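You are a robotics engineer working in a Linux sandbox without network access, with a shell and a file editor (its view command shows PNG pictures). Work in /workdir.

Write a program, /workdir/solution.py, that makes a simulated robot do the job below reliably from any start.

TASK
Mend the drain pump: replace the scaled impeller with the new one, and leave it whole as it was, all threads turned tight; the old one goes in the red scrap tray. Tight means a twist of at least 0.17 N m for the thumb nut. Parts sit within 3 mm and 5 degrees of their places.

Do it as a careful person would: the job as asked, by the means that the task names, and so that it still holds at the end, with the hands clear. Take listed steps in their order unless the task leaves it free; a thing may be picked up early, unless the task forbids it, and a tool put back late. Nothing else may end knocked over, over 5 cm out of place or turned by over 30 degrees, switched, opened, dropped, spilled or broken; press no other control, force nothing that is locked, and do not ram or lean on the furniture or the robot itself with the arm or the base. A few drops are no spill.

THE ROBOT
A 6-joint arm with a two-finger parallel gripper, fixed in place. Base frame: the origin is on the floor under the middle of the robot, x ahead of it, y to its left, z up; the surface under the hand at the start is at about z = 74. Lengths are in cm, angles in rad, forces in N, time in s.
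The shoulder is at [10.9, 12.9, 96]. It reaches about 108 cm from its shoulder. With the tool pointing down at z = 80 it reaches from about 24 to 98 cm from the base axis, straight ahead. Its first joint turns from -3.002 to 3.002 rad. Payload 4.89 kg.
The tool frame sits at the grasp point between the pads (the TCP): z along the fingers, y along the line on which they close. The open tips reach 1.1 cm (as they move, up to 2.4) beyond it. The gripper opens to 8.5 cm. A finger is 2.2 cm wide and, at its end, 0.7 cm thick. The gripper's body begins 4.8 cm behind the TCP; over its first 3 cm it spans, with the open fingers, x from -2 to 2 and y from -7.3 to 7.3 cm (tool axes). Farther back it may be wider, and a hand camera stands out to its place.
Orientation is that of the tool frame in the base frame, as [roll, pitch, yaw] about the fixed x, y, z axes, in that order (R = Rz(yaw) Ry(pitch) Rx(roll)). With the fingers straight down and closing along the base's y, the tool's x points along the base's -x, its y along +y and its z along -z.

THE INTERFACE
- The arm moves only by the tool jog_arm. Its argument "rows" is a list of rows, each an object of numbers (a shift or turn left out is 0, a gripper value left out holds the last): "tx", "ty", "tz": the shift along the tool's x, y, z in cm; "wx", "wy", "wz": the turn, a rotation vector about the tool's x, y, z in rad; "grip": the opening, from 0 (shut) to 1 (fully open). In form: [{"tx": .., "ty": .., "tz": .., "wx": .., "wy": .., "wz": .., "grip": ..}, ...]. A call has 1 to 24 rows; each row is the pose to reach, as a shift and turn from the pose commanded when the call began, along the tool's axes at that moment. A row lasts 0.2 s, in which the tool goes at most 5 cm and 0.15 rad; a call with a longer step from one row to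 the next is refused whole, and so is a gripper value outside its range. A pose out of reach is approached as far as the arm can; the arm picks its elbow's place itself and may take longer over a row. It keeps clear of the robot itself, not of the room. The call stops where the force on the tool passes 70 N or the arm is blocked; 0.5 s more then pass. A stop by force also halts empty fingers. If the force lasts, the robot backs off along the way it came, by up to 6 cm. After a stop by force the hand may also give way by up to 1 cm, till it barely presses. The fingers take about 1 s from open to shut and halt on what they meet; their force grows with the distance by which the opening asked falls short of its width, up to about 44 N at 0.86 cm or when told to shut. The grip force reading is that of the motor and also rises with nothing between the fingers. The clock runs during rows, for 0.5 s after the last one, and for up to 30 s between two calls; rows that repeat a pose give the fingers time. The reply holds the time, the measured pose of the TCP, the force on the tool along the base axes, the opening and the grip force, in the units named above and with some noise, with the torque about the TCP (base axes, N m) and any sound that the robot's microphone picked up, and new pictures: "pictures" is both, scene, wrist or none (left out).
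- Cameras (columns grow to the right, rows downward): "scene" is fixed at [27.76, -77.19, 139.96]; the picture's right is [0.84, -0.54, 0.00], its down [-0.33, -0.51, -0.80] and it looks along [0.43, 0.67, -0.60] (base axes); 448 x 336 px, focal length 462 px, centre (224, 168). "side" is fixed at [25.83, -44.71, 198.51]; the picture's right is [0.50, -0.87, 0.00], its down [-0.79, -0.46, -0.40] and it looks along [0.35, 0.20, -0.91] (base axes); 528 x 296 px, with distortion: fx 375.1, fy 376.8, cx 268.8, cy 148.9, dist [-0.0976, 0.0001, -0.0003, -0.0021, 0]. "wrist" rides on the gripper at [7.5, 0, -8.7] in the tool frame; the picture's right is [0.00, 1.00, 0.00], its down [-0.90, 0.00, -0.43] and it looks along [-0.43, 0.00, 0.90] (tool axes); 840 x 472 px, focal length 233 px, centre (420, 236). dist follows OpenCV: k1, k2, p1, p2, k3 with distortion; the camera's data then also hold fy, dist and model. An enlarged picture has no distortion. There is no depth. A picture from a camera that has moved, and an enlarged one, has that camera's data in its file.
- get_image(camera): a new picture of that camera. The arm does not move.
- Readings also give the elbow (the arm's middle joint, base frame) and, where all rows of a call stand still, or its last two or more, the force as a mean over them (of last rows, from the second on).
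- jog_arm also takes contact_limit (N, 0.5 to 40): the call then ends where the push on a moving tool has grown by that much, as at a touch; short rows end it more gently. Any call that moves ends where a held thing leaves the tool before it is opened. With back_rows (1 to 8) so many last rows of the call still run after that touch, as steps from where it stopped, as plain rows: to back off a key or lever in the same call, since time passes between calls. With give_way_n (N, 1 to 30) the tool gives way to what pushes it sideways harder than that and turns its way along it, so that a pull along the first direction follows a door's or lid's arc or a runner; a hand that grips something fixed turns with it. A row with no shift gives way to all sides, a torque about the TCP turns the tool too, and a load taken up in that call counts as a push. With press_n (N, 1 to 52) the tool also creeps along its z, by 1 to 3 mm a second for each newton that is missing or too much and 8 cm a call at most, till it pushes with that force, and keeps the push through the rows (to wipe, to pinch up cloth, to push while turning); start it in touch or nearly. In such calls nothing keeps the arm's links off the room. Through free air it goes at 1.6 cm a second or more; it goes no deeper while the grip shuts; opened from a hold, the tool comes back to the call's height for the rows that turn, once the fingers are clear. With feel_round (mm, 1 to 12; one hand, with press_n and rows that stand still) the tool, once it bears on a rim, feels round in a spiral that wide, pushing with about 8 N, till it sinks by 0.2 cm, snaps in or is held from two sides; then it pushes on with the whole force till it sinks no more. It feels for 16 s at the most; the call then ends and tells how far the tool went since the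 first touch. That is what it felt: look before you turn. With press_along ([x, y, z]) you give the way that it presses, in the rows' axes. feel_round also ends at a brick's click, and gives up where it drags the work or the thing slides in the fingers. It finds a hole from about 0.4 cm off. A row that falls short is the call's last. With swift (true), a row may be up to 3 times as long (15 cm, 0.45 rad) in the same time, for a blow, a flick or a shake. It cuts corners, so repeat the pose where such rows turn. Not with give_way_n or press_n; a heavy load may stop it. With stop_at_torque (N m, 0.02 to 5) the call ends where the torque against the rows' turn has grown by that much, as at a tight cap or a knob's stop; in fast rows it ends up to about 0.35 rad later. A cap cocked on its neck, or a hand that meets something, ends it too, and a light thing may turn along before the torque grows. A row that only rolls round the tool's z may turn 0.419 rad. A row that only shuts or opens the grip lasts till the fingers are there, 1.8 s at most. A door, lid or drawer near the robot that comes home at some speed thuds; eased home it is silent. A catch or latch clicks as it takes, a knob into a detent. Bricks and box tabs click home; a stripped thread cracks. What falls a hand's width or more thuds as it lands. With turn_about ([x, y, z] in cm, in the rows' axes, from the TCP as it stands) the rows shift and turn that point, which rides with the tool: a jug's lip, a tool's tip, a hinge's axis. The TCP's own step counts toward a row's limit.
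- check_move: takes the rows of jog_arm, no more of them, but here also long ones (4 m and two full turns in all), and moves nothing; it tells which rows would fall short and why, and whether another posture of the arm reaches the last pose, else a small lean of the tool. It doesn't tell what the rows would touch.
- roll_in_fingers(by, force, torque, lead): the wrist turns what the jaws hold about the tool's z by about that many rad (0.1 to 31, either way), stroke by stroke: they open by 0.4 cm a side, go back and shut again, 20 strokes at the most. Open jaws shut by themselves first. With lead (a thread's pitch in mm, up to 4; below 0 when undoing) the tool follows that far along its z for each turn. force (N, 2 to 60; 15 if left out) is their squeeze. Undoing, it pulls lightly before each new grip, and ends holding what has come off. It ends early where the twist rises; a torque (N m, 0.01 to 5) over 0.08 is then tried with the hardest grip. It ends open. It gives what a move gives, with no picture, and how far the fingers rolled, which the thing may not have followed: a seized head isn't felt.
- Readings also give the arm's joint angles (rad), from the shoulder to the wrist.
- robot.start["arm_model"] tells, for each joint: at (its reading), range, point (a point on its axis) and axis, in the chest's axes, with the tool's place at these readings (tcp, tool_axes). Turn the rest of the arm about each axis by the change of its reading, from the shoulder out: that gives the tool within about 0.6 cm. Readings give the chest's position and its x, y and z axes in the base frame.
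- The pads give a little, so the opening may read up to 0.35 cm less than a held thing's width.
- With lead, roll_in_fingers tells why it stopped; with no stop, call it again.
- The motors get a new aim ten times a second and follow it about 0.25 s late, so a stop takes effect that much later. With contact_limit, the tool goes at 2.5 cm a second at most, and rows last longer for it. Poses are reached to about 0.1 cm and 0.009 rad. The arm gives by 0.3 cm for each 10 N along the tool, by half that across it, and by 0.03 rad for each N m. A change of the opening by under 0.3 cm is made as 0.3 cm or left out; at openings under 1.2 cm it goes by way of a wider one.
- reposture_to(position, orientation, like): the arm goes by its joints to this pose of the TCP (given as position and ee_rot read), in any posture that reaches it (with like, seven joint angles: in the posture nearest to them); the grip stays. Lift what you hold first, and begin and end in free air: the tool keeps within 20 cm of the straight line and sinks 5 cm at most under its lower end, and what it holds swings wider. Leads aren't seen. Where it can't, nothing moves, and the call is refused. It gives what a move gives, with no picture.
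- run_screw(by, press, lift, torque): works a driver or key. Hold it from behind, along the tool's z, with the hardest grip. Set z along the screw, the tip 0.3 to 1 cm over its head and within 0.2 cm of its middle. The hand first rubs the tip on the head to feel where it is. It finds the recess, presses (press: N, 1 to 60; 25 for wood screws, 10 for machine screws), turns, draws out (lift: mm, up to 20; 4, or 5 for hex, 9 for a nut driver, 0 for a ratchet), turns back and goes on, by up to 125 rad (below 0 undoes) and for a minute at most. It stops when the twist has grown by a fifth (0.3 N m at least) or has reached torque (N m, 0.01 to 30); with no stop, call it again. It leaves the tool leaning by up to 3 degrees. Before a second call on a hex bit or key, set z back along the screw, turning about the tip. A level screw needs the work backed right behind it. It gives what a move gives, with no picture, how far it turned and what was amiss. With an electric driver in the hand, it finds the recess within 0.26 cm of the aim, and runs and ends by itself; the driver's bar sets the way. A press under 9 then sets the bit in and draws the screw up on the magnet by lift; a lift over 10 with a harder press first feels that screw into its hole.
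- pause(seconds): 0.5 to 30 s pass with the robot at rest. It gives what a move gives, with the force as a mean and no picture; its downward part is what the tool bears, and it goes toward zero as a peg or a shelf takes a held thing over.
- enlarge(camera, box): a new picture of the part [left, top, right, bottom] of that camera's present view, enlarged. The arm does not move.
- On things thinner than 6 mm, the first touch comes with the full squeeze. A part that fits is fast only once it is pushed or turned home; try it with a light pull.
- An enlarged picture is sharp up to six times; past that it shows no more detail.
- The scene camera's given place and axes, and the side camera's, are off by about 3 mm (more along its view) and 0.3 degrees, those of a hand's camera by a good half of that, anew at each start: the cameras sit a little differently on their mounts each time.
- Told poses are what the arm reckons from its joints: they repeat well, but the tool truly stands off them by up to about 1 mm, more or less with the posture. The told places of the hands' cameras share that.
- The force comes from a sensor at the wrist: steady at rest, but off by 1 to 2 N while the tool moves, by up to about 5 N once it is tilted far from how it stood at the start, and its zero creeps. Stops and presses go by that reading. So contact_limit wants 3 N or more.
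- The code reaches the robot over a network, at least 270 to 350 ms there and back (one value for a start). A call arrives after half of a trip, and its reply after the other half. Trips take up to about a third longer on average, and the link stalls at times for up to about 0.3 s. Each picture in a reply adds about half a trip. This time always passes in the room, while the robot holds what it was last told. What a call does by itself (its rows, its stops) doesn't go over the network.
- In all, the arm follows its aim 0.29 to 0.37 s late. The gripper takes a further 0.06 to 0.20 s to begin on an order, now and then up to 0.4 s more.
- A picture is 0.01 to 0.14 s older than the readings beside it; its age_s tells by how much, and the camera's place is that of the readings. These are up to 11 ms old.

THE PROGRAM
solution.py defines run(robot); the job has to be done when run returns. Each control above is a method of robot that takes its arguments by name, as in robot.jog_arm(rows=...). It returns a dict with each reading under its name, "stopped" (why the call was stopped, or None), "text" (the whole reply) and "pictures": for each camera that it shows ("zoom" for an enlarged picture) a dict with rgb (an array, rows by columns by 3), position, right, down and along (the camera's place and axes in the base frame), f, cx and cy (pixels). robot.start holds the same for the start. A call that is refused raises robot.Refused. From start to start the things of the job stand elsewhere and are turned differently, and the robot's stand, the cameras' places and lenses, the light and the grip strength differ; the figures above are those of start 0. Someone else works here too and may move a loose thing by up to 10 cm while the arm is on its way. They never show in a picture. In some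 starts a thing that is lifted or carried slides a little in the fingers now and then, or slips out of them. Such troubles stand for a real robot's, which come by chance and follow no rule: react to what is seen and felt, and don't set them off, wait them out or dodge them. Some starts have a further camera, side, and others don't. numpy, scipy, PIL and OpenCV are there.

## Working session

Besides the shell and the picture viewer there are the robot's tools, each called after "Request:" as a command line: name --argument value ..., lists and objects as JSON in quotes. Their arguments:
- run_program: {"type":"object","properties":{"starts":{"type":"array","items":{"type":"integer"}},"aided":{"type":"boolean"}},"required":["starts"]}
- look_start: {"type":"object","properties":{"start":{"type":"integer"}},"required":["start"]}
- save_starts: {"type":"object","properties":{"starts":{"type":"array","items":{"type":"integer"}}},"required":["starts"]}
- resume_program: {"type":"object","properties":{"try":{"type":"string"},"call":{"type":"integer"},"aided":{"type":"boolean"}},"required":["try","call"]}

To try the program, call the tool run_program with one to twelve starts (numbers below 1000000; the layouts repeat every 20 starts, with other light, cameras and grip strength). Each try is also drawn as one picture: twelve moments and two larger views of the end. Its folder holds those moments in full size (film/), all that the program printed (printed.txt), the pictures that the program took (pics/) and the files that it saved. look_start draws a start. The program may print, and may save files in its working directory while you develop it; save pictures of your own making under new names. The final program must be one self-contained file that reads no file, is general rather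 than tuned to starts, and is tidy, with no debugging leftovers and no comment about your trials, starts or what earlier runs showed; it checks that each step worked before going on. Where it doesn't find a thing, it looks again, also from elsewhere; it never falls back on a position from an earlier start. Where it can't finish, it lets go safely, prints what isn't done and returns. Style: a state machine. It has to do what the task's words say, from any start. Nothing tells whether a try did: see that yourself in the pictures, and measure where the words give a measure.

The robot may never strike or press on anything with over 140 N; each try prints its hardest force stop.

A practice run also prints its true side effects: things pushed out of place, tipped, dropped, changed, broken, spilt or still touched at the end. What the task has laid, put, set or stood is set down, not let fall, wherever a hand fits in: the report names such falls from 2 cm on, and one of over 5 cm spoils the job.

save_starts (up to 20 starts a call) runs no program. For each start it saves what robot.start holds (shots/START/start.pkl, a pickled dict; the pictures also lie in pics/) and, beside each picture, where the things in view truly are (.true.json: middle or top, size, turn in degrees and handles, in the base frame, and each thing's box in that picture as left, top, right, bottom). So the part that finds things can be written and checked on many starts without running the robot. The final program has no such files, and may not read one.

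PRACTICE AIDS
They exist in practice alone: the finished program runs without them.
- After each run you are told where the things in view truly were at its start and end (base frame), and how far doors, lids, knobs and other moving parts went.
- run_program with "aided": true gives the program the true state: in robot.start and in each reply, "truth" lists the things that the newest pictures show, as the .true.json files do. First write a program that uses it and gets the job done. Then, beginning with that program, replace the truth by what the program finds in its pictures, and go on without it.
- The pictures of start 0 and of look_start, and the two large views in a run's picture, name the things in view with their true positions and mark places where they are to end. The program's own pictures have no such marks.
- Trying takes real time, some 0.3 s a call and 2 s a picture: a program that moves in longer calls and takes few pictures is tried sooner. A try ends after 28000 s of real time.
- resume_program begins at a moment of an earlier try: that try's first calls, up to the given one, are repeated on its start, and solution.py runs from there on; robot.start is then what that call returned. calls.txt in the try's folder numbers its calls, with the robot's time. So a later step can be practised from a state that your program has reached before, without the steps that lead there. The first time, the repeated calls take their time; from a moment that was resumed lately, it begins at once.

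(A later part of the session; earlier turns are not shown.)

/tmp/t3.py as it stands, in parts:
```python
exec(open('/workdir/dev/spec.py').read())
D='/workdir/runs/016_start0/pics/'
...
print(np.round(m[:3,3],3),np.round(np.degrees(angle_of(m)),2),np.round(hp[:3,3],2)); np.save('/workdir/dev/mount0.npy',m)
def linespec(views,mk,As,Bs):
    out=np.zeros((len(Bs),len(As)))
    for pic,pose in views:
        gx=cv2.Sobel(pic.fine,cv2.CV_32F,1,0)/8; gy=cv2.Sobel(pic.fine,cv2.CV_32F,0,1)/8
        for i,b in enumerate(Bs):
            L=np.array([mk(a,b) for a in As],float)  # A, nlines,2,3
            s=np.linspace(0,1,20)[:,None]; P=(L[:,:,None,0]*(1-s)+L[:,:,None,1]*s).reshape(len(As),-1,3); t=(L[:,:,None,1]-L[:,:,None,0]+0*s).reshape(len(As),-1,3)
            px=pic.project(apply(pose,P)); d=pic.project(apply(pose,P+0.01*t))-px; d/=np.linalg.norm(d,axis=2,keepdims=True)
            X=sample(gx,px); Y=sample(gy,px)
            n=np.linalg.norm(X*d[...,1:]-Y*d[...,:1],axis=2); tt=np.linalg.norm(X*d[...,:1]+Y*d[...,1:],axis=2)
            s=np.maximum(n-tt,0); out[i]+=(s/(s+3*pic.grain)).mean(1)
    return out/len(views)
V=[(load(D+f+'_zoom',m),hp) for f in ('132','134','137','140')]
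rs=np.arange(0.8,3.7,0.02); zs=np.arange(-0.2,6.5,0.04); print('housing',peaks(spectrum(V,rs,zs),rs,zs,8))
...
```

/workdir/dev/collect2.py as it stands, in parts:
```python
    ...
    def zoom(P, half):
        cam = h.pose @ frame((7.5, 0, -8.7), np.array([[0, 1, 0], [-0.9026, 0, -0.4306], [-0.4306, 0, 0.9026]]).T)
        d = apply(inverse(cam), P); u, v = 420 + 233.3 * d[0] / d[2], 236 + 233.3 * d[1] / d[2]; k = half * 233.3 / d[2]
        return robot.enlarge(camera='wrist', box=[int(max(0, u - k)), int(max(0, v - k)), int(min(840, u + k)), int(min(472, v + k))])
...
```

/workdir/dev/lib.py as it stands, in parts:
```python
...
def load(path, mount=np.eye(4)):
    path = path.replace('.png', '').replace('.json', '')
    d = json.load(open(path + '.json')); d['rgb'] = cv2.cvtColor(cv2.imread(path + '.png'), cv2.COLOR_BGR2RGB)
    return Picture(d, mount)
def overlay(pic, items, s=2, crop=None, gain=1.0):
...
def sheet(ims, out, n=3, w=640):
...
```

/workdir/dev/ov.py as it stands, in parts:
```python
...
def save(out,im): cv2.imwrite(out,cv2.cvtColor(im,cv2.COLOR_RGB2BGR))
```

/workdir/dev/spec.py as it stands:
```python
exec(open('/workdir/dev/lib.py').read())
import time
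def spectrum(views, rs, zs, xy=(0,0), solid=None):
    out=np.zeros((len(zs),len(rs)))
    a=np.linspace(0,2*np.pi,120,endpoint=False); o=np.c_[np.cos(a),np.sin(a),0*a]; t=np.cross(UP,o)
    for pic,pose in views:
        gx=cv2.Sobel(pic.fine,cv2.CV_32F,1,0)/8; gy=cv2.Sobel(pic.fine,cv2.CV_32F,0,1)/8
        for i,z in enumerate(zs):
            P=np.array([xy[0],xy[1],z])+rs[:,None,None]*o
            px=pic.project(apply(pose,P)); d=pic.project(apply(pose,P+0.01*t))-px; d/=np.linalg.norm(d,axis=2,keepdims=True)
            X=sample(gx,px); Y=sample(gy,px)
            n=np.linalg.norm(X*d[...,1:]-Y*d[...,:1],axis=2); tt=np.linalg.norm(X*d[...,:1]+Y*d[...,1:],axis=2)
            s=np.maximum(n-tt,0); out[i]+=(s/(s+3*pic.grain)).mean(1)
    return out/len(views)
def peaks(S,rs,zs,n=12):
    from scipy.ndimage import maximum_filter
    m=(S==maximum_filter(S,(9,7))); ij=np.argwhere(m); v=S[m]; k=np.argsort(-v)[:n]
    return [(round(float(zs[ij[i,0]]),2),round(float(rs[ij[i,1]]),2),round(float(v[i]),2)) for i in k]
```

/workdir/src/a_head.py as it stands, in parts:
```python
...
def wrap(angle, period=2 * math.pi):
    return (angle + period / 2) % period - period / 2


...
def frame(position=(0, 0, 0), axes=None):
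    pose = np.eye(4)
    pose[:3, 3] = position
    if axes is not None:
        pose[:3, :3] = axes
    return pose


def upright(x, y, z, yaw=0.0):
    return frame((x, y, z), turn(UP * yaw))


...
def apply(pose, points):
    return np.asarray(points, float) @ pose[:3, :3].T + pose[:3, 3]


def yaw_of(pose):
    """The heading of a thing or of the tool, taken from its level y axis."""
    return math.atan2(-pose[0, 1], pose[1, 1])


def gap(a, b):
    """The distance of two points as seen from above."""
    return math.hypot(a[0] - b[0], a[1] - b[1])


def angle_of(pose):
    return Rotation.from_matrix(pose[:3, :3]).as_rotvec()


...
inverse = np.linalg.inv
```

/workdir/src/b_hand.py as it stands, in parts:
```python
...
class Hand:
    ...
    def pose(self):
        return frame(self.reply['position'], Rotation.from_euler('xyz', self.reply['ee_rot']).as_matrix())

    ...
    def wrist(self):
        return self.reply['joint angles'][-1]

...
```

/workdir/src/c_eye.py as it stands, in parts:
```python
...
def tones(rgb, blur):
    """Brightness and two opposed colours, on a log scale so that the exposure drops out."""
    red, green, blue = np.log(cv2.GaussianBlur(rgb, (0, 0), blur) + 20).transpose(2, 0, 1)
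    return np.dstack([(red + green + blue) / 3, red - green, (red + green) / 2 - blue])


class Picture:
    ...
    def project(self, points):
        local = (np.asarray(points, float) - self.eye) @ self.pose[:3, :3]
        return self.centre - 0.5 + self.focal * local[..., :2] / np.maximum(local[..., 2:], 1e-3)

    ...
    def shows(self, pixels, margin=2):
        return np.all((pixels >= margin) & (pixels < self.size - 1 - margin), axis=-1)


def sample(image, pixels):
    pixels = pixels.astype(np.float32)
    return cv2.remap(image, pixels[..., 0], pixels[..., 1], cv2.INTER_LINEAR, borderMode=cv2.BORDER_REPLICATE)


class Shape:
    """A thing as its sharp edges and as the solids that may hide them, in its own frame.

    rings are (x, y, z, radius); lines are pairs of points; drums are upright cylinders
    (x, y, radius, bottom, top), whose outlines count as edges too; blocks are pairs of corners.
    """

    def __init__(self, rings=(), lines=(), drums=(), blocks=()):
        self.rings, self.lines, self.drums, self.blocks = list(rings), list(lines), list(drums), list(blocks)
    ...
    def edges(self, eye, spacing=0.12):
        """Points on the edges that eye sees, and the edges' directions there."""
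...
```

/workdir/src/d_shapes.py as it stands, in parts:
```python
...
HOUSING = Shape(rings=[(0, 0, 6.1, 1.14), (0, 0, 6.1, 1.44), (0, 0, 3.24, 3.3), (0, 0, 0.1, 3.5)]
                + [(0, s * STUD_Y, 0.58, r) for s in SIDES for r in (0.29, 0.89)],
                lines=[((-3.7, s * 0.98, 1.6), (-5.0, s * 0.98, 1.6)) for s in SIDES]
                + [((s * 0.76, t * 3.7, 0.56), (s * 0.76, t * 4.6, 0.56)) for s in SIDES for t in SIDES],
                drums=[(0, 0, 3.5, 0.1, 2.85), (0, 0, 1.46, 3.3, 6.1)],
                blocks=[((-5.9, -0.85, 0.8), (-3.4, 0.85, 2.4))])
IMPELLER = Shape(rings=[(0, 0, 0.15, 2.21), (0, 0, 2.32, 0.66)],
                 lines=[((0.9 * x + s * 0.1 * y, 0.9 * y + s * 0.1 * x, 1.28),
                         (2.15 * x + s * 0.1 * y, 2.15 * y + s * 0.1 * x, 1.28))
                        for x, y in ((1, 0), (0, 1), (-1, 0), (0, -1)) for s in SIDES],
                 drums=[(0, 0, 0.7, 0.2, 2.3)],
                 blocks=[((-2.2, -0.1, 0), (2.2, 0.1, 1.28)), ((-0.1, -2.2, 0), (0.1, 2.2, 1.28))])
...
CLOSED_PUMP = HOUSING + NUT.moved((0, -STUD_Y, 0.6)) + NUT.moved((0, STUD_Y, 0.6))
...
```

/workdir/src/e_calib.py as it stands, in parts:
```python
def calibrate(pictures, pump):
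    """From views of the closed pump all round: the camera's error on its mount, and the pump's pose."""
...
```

View /workdir/pics/m_a.png

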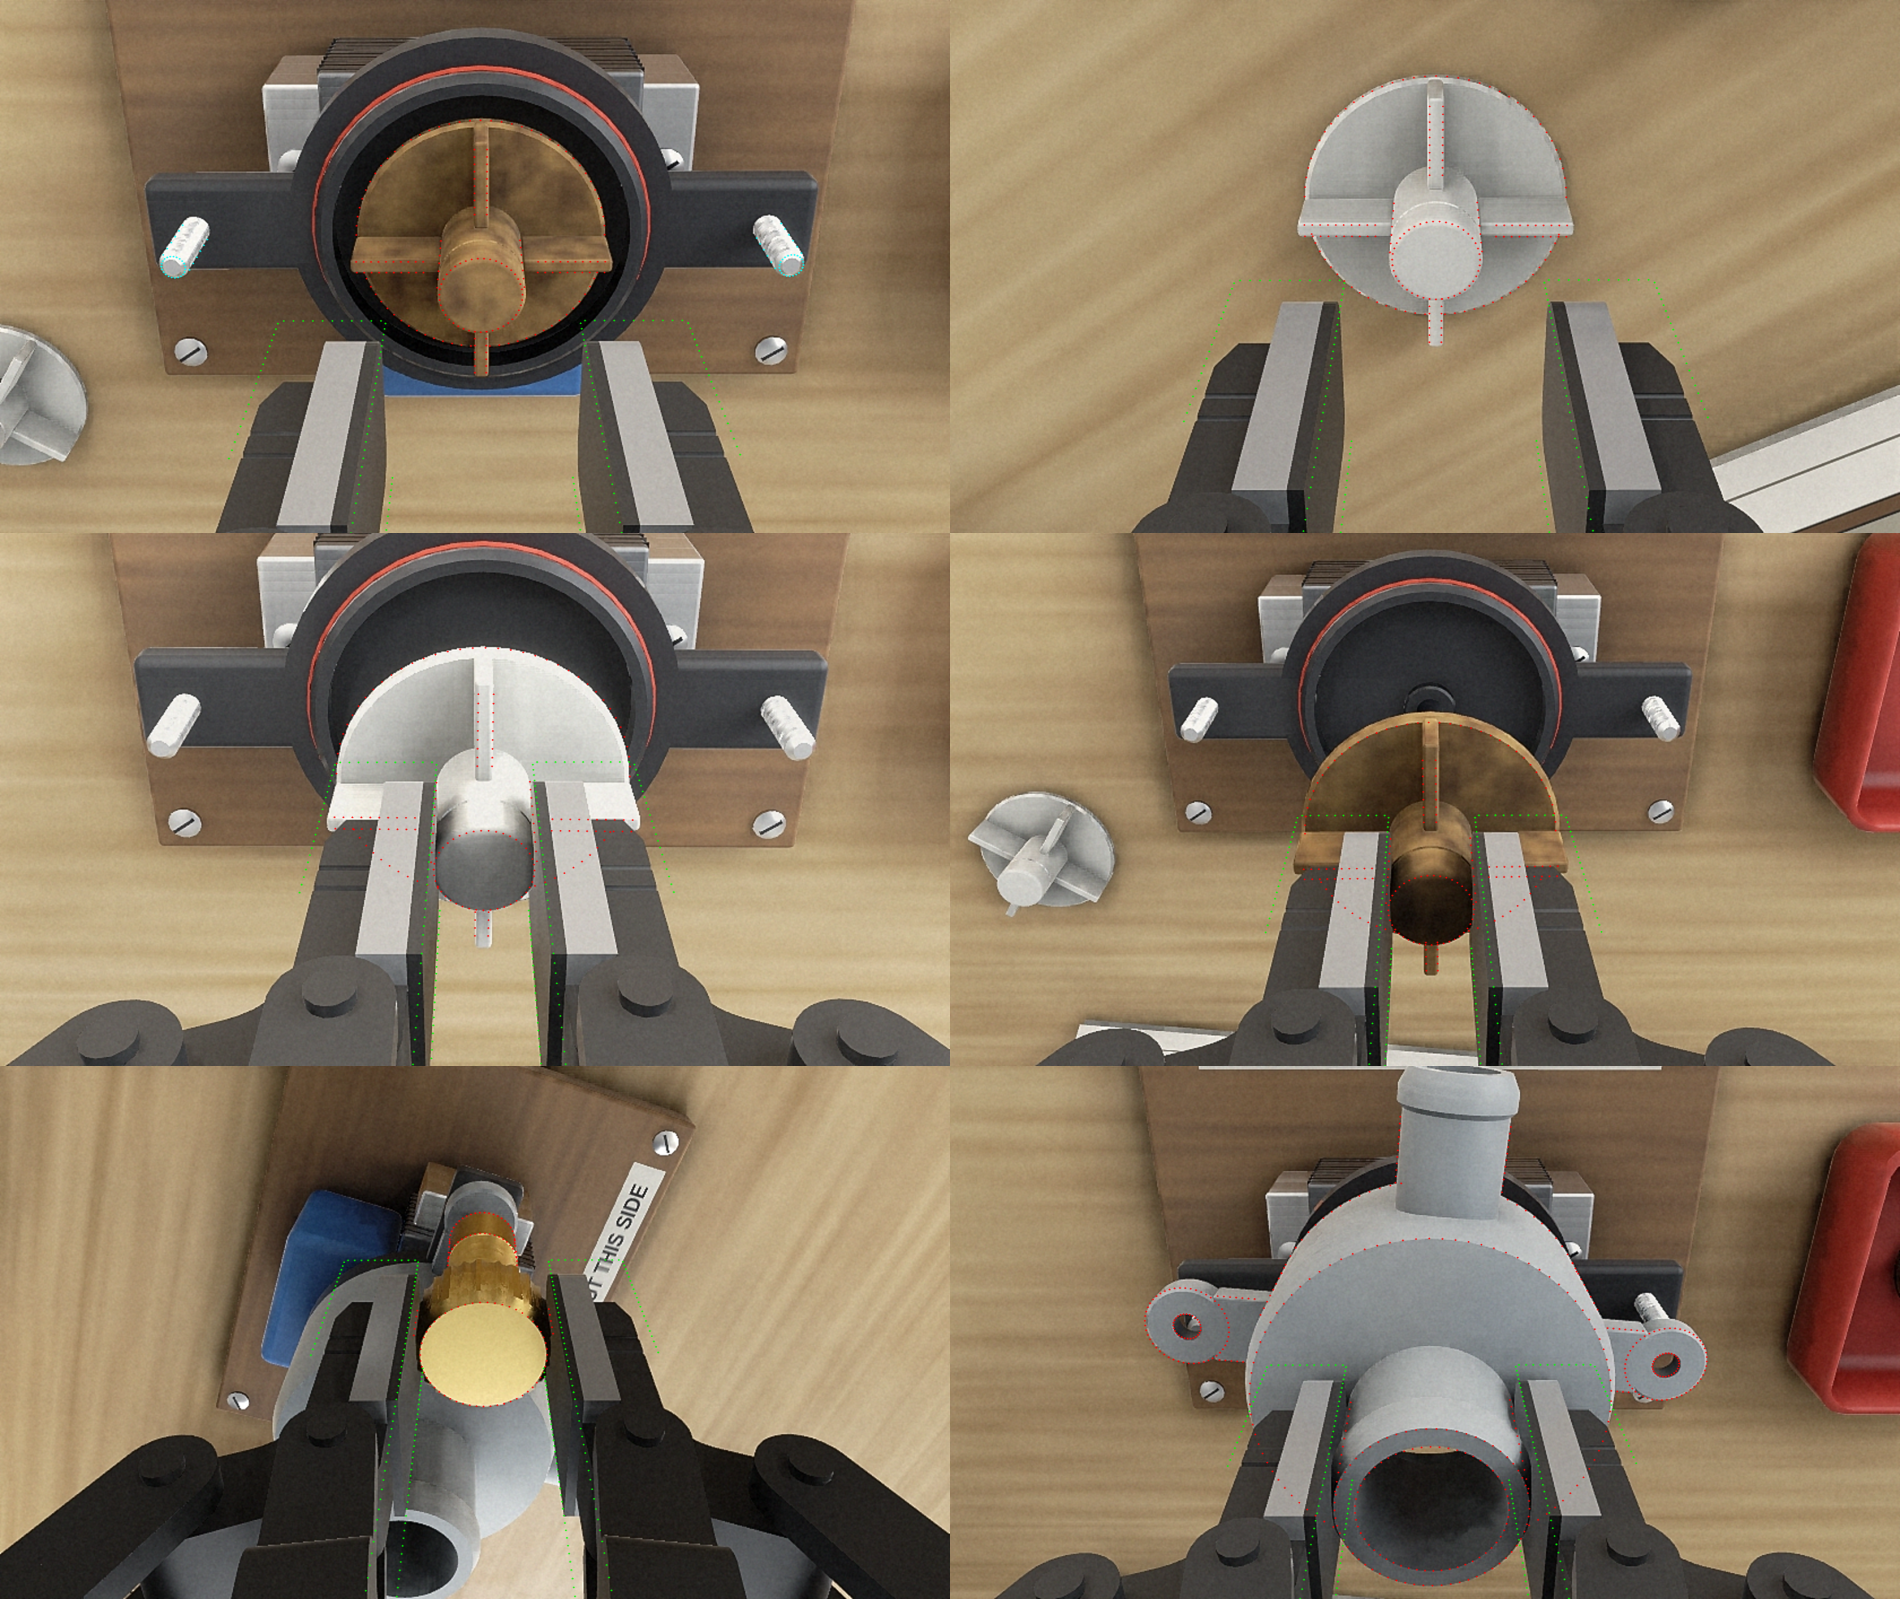

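```bash
cd /workdir && python3 - <<'E'
s=open('/tmp/t3.py').read()
i=s.index('def linespec'); j=s.index("V=[(load(D+f")
open('/workdir/dev/spec.py','a').write(s[i:j]+'''
CAM=frame((7.5,0,-8.7),Rotation.from_matrix(np.array([[0,1,0],[-0.9026,0,-0.4306],[-0.4306,0,0.9026]]).T).as_matrix())
''')
E
cat > /tmp/t5.py <<'E'
exec(open('/workdir/dev/spec.py').read())
V=[]
for s in (1,2,3,5,6,11):
    log=json.load(open(f'/workdir/runs/014_start{s}/log.json'))
    T=log['scene']; c=np.mean([t['centre'] for t in T if t['name']=='thumb nut'],0); yaw=math.radians([t for t in T if t['name']=='pump housing'][0]['yaw']+90)
    fs=sorted(glob.glob(f'/workdir/runs/014_start{s}/pics/*zoom.png'))
    m,pump=calibrate([load(f) for f in fs[:6]],upright(c[0],c[1],80,yaw)); np.save(f'/workdir/dev/mount{s}.npy',m)
    t=[t for t in T if t['name']=='new impeller'][0]; g=upright(*t['centre'][:2],74,math.radians(t['yaw']))
    for f in fs[6:]:
        p=load(f,m); pose,q=fit(p,IMPELLER,g,(0.3,0.3,0,0,0,0.1)); V.append((p,pose))
        p6,q6=fit(p,IMPELLER,pose,(0.3,0.3,0.3,0.1,0.1,0.1)); d=inverse(pose)@p6
        print(s,np.round(pose[:2,3]-g[:2,3],2),round(math.degrees(yaw_of(pose)-yaw_of(g)),1),round(q,2),'6dof',np.round(p6[:3,3]-pose[:3,3],2),np.round(np.degrees(angle_of(p6@inverse(pose))),1),round(q6,2))
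rs=np.arange(0.4,2.4,0.01); zs=np.arange(-0.1,2.6,0.02); print('imp',peaks(spectrum(V,rs,zs),rs,zs,8))
A=np.arange(0.03,0.3,0.01);B=np.arange(0.1,1.8,0.02)
def vanes(a,b): return [[(s*a,t*1.0,b),(s*a,t*2.1,b)] for s in(-1,1) for t in(-1,1)]+[[(t*1.0,s*a,b),(t*2.1,s*a,b)] for s in(-1,1) for t in(-1,1)]
print('vane',peaks(linespec(V,vanes,A,B),A,B,4))
sheet([overlay(p,[(IMPELLER,pose)],s=3,crop=40) for p,pose in V[1:7:2]],'/workdir/pics/m_a.png',3,640)
E
python3 /tmp/t5.py; grep -n -i "impeller" runs/008_start0/printed.txt | tail -5 | cut -c1-200
```

```text
1 [ 0.01 -0.06] 0.2 0.82 6dof [-0.01 -0.02  0.03] [-0.8  0.8 -0. ] 0.87
1 [ 0.05 -0.09] 0.2 0.72 6dof [-0.01 -0.03  0.08] [-0.4  0.6 -0.1] 0.78
2 [-0.09  0.09] 0.1 0.84 6dof [-0.01 -0.02  0.07] [-0.7  0.8  0.1] 0.88
2 [-0.05  0.08] 0.4 0.71 6dof [-0.01 -0.03  0.07] [0.6 0.7 0. ] 0.78
3 [0.02 0.01] -0.1 0.77 6dof [-0.02 -0.01  0.02] [1.3 0.4 0. ] 0.8
3 [ 0.03 -0.  ] -0.2 0.73 6dof [-0.03 -0.01  0.07] [-0.6 -0.5  0.1] 0.77
5 [-0.06 -0.16] 0.3 0.78 6dof [-0.02  0.02  0.02] [0.9 0.8 0. ] 0.83
5 [-0.04 -0.14] 0.4 0.69 6dof [-0.04  0.01  0.07] [0.6 0.4 0. ] 0.74
6 [ 0.11 -0.05] -0.4 0.78 6dof [-0.03 -0.    0.08] [-0.4  1.2  0.1] 0.84
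6 [ 0.12 -0.03] -0.3 0.75 6dof [-0.04 -0.    0.1 ] [-0.5  0.2  0. ] 0.79
11 [ 0.06 -0.08] -0.6 0.79 6dof [-0.01 -0.01  0.03] [-0.9  1.   0.3] 0.83
11 [ 0.06 -0.08] -0.3 0.72 6dof [-0.02 -0.01  0.04] [0.1 0.6 0.1] 0.75
imp [(0.14, 2.22, 0.75), (2.26, 0.71, 0.51), (1.76, 0.74, 0.44), (1.88, 0.73, 0.44), (0.28, 0.71, 0.34), (0.78, 0.88, 0.2), (2.58, 0.95, 0.15), (2.32, 1.1, 0.12)]
vane [(0.48, 0.17, 0.56), (1.28, 0.09, 0.55), (0.64, 0.17, 0.52), (1.62, 0.07, 0.36)]
```

View /workdir/pics/m_a.png

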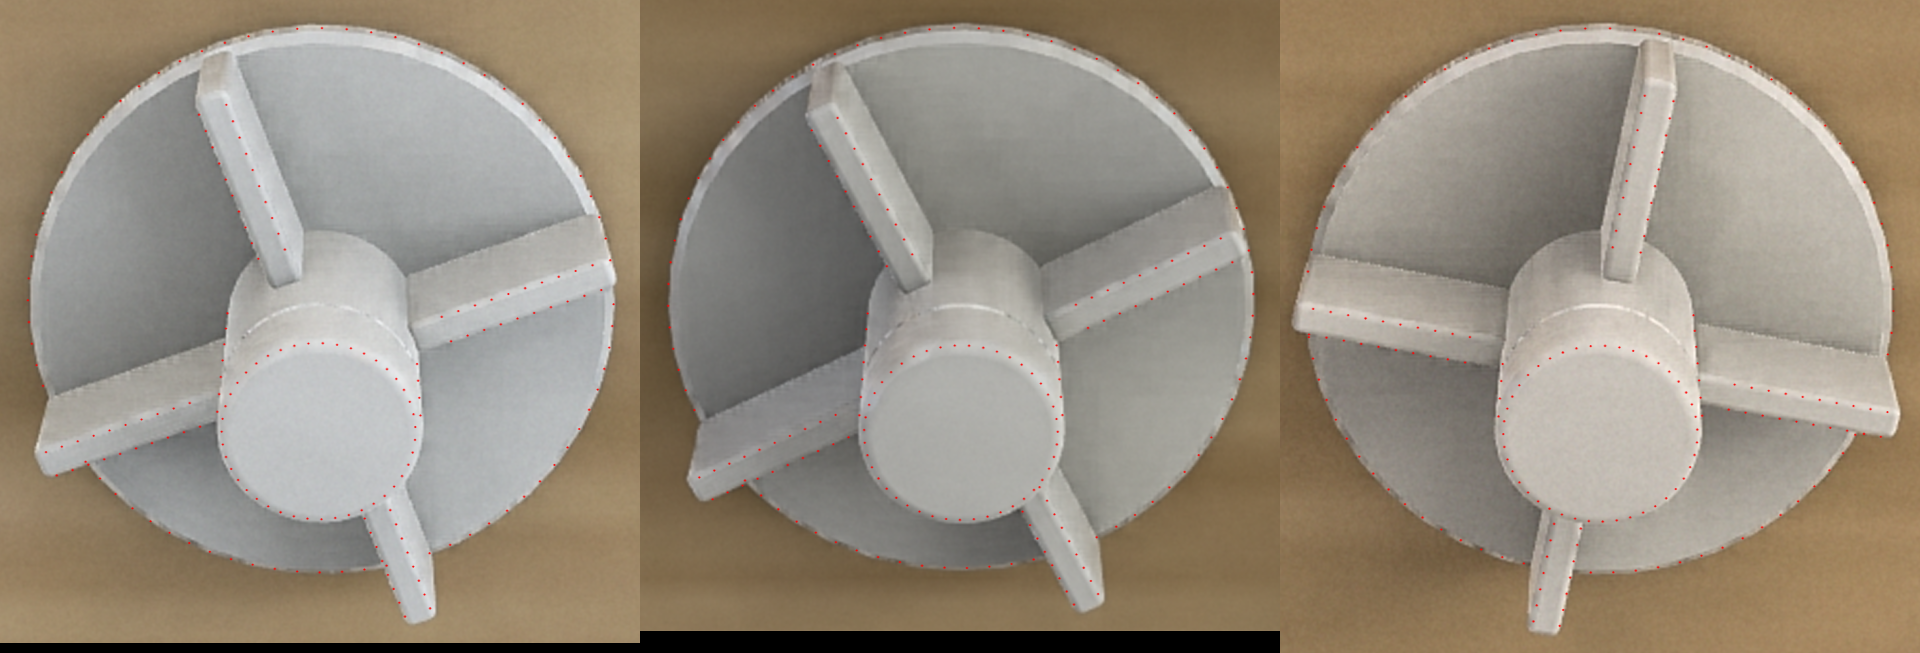

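```bash
cd /workdir && sed -i 's/rings=\[(0, 0, 0.15, 2.21), (0, 0, 2.32, 0.66)\]/rings=[(0, 0, 0.15, 2.22), (0, 0, 2.28, 0.71)]/; s/drums=\[(0, 0, 0.7, 0.2, 2.3)\]/drums=[(0, 0, 0.72, 0.2, 2.28)]/' src/d_shapes.py && cat > src/d_sweep.py <<'E'


def bearing_field(picture, scale):
    """At each pixel the direction of the edge there, as a doubled angle, of length 0 to 1."""
    image = tones(picture.rgb, max(0.6, 0.05 * scale))
    dx, dy = (cv2.Sobel(image, cv2.CV_32F, *order) / 8 for order in ((1, 0), (0, 1)))
    tensor = np.dstack([(dx * dx - dy * dy).sum(2), 2 * (dx * dy).sum(2), (dx * dx + dy * dy).sum(2)])
    tensor = cv2.GaussianBlur(tensor, (0, 0), max(0.6, 0.07 * scale))
    return tensor[..., :2] / (tensor[..., 2:] + 3 * np.median(tensor[..., 2]) + 1e-6)


def sweep(picture, shape, poses, half, step=0.2, tile=10.0):
    """Slides each pose level over a square about its place. Gives (score, pose) of the best places."""
    field = bearing_field(picture, picture.focal / np.linalg.norm(poses[0][:3, 3] - picture.eye))
    tiles = math.ceil(2 * half / tile)
    ticks = np.arange(-half / tiles, half / tiles, step)
    shifts = np.array([(x, y, 0) for x in ticks for y in ticks])
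    middles = (np.arange(tiles) * 2 + 1 - tiles) * half / tiles
    found = []
    for pose in (frame((x, y, 0)) @ pose for x in middles for y in middles for pose in poses):
        if not picture.shows(picture.project(pose[:3, 3]), margin=-0.2 * picture.size[0]):
            continue
        points, directions = shape.edges(apply(inverse(pose), picture.eye), spacing=0.3)
        along = picture.project(apply(pose, points + 0.01 * directions)) - picture.project(apply(pose, points))
        angles = 2 * np.arctan2(along[:, 1], along[:, 0])
        pixels = picture.project(apply(pose, points) + shifts[:, None])
        scores = -(sample(field, pixels, outside=0) * np.c_[np.cos(angles), np.sin(angles)]).sum(2).mean(1)
        for _ in range(2):
            best = scores.argmax()
            found.append((scores[best], frame(shifts[best]) @ pose))
            scores[np.linalg.norm(shifts - shifts[best], axis=1) < 2] = -1
    return sorted(found, key=lambda item: -item[0])
E
python3 - <<'E'
s=open('/workdir/src/c_eye.py').read()
i=s.index('def sample('); j=s.index('class Shape')
s=s[:i]+'''def sample(image, pixels, outside=None):
    """The image at these pixels; beyond its border, the value outside or else the nearest one."""
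    pixels = np.clip(pixels, -9, 9999).astype(np.float32)
    border = cv2.BORDER_REPLICATE if outside is None else cv2.BORDER_CONSTANT
    return cv2.remap(image, pixels[..., 0], pixels[..., 1], cv2.INTER_LINEAR, None, border, outside or 0)


'''+s[j:]
open('/workdir/src/c_eye.py','w').write(s)
E
cat > /tmp/t6.py <<'E'
exec(open('/workdir/dev/spec.py').read())
BODY=Shape(HOUSING.rings[:4],drums=HOUSING.drums)
for s in (1,2,3,5,6,11):
    log=json.load(open(f'/workdir/runs/014_start{s}/log.json'))
    T=log['scene']; c=np.mean([t['centre'] for t in T if t['name']=='thumb nut'],0); yaw=math.radians([t for t in T if t['name']=='pump housing'][0]['yaw']+90)
    tray=[t for t in T if t['name']=='scrap tray'][0]['top']; imp=[t for t in T if t['name']=='new impeller'][0]['centre']
    fs=sorted(glob.glob(f'/workdir/runs/014_start{s}/pics/*wrist.png'))[1:]
    p=load(fs[0]); t=time.time()
    F=sweep(p,BODY,[upright(tray[0],tray[1],80)],30)
    print(s,'body',[(round(float(a),2),round(gap(b[:3,3],c),1)) for a,b in F[:4]],round(time.time()-t,1))
    o=[]
    for a,b in F[:3]:
        G=sweep(p,CLOSED_PUMP,[b@upright(0,0,0,y) for y in np.arange(0,2*np.pi,0.07)],0.4); o.append((round(float(G[0][0]),2),round(math.degrees(wrap(yaw_of(G[0][1])-yaw)))))
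    print('   pump',o,round(time.time()-t,1))
    for f in fs:
        p=load(f); t=time.time()
        F=sweep(p,IMPELLER,[upright(c[0],c[1],74,y) for y in np.arange(0,1.57,0.2)],25); K=[]
        for a,b in F:
            if all(gap(b[:3,3],k[1][:3,3])>2 for k in K): K.append((a,b))
            if len(K)==4: break
        print('   imp',[(round(float(a),2),round(gap(b[:3,3],imp),1)) for a,b in K],round(time.time()-t,1))
E
python3 /tmp/t6.py
```

```text
1 body [(0.76, 0.2), (0.37, 10.6), (0.36, 5.5), (0.33, 16.8)] 0.6
   pump [(0.66, -2), (0.27, 30), (0.28, -149)] 2.0
   imp [(0.66, 0.3), (0.33, 29.4), (0.3, 32.8), (0.29, 36.4)] 2.6
   imp [(0.67, 0.3), (0.34, 16.2), (0.33, 28.4), (0.32, 30.9)] 2.3
   imp [(0.62, 0.3), (0.34, 29.3), (0.32, 37.4), (0.32, 35.6)] 2.4
2 body [(0.74, 0.4), (0.34, 16.2), (0.33, 23.5), (0.31, 22.3)] 0.7
   pump [(0.66, -2), (0.22, -145), (0.25, -82)] 2.1
   imp [(0.64, 0.2), (0.35, 29.7), (0.32, 29.1), (0.3, 40.3)] 2.6
   imp [(0.65, 0.2), (0.34, 26.3), (0.33, 14.3), (0.32, 28.5)] 2.4
   imp [(0.66, 0.4), (0.37, 27.3), (0.33, 42.4), (0.32, 32.5)] 2.3
3 body [(0.73, 0.2), (0.35, 10.9), (0.32, 18.9), (0.32, 13.3)] 0.7
   pump [(0.62, 0), (0.26, 24), (0.23, -180)] 2.1
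   imp [(0.53, 0.3), (0.35, 27.2), (0.34, 35.0), (0.3, 27.0)] 2.4
   imp [(0.63, 0.2), (0.32, 21.1), (0.32, 27.8), (0.31, 24.1)] 2.4
   imp [(0.58, 0.2), (0.34, 40.3), (0.33, 38.2), (0.32, 29.0)] 2.2
5 body [(0.65, 0.1), (0.38, 5.6), (0.38, 15.7), (0.36, 15.3)] 0.6
   pump [(0.62, 0), (0.27, 56), (0.27, 36)] 2.0
   imp [(0.47, 0.0), (0.33, 33.6), (0.31, 39.2), (0.3, 18.0)] 2.2
   imp [(0.67, 0.0), (0.38, 31.8), (0.32, 35.8), (0.31, 35.1)] 2.2
   imp [(0.6, 0.0), (0.37, 33.0), (0.34, 36.7), (0.3, 14.8)] 2.3
6 body [(0.77, 0.1), (0.39, 13.5), (0.36, 5.7), (0.35, 14.6)] 0.7
   pump [(0.64, 0), (0.22, 32), (0.27, -23)] 2.1
   imp [(0.67, 0.1), (0.36, 43.0), (0.36, 43.2), (0.35, 44.1)] 2.4
   imp [(0.68, 0.1), (0.34, 42.3), (0.34, 23.6), (0.32, 42.4)] 2.4
   imp [(0.72, 0.1), (0.35, 44.6), (0.35, 43.3), (0.3, 47.2)] 2.5
11 body [(0.68, 0.1), (0.36, 15.8), (0.33, 22.3), (0.3, 6.0)] 0.6
   pump [(0.61, -1), (0.25, 23), (0.25, -168)] 2.1
   imp [(0.54, 0.2), (0.33, 15.1), (0.32, 12.2), (0.29, 13.3)] 2.5
   imp [(0.57, 0.4), (0.31, 13.8), (0.31, 11.1), (0.29, 16.6)] 2.5
   imp [(0.34, 11.9), (0.34, 0.4), (0.32, 15.4), (0.31, 14.9)] 2.4
```

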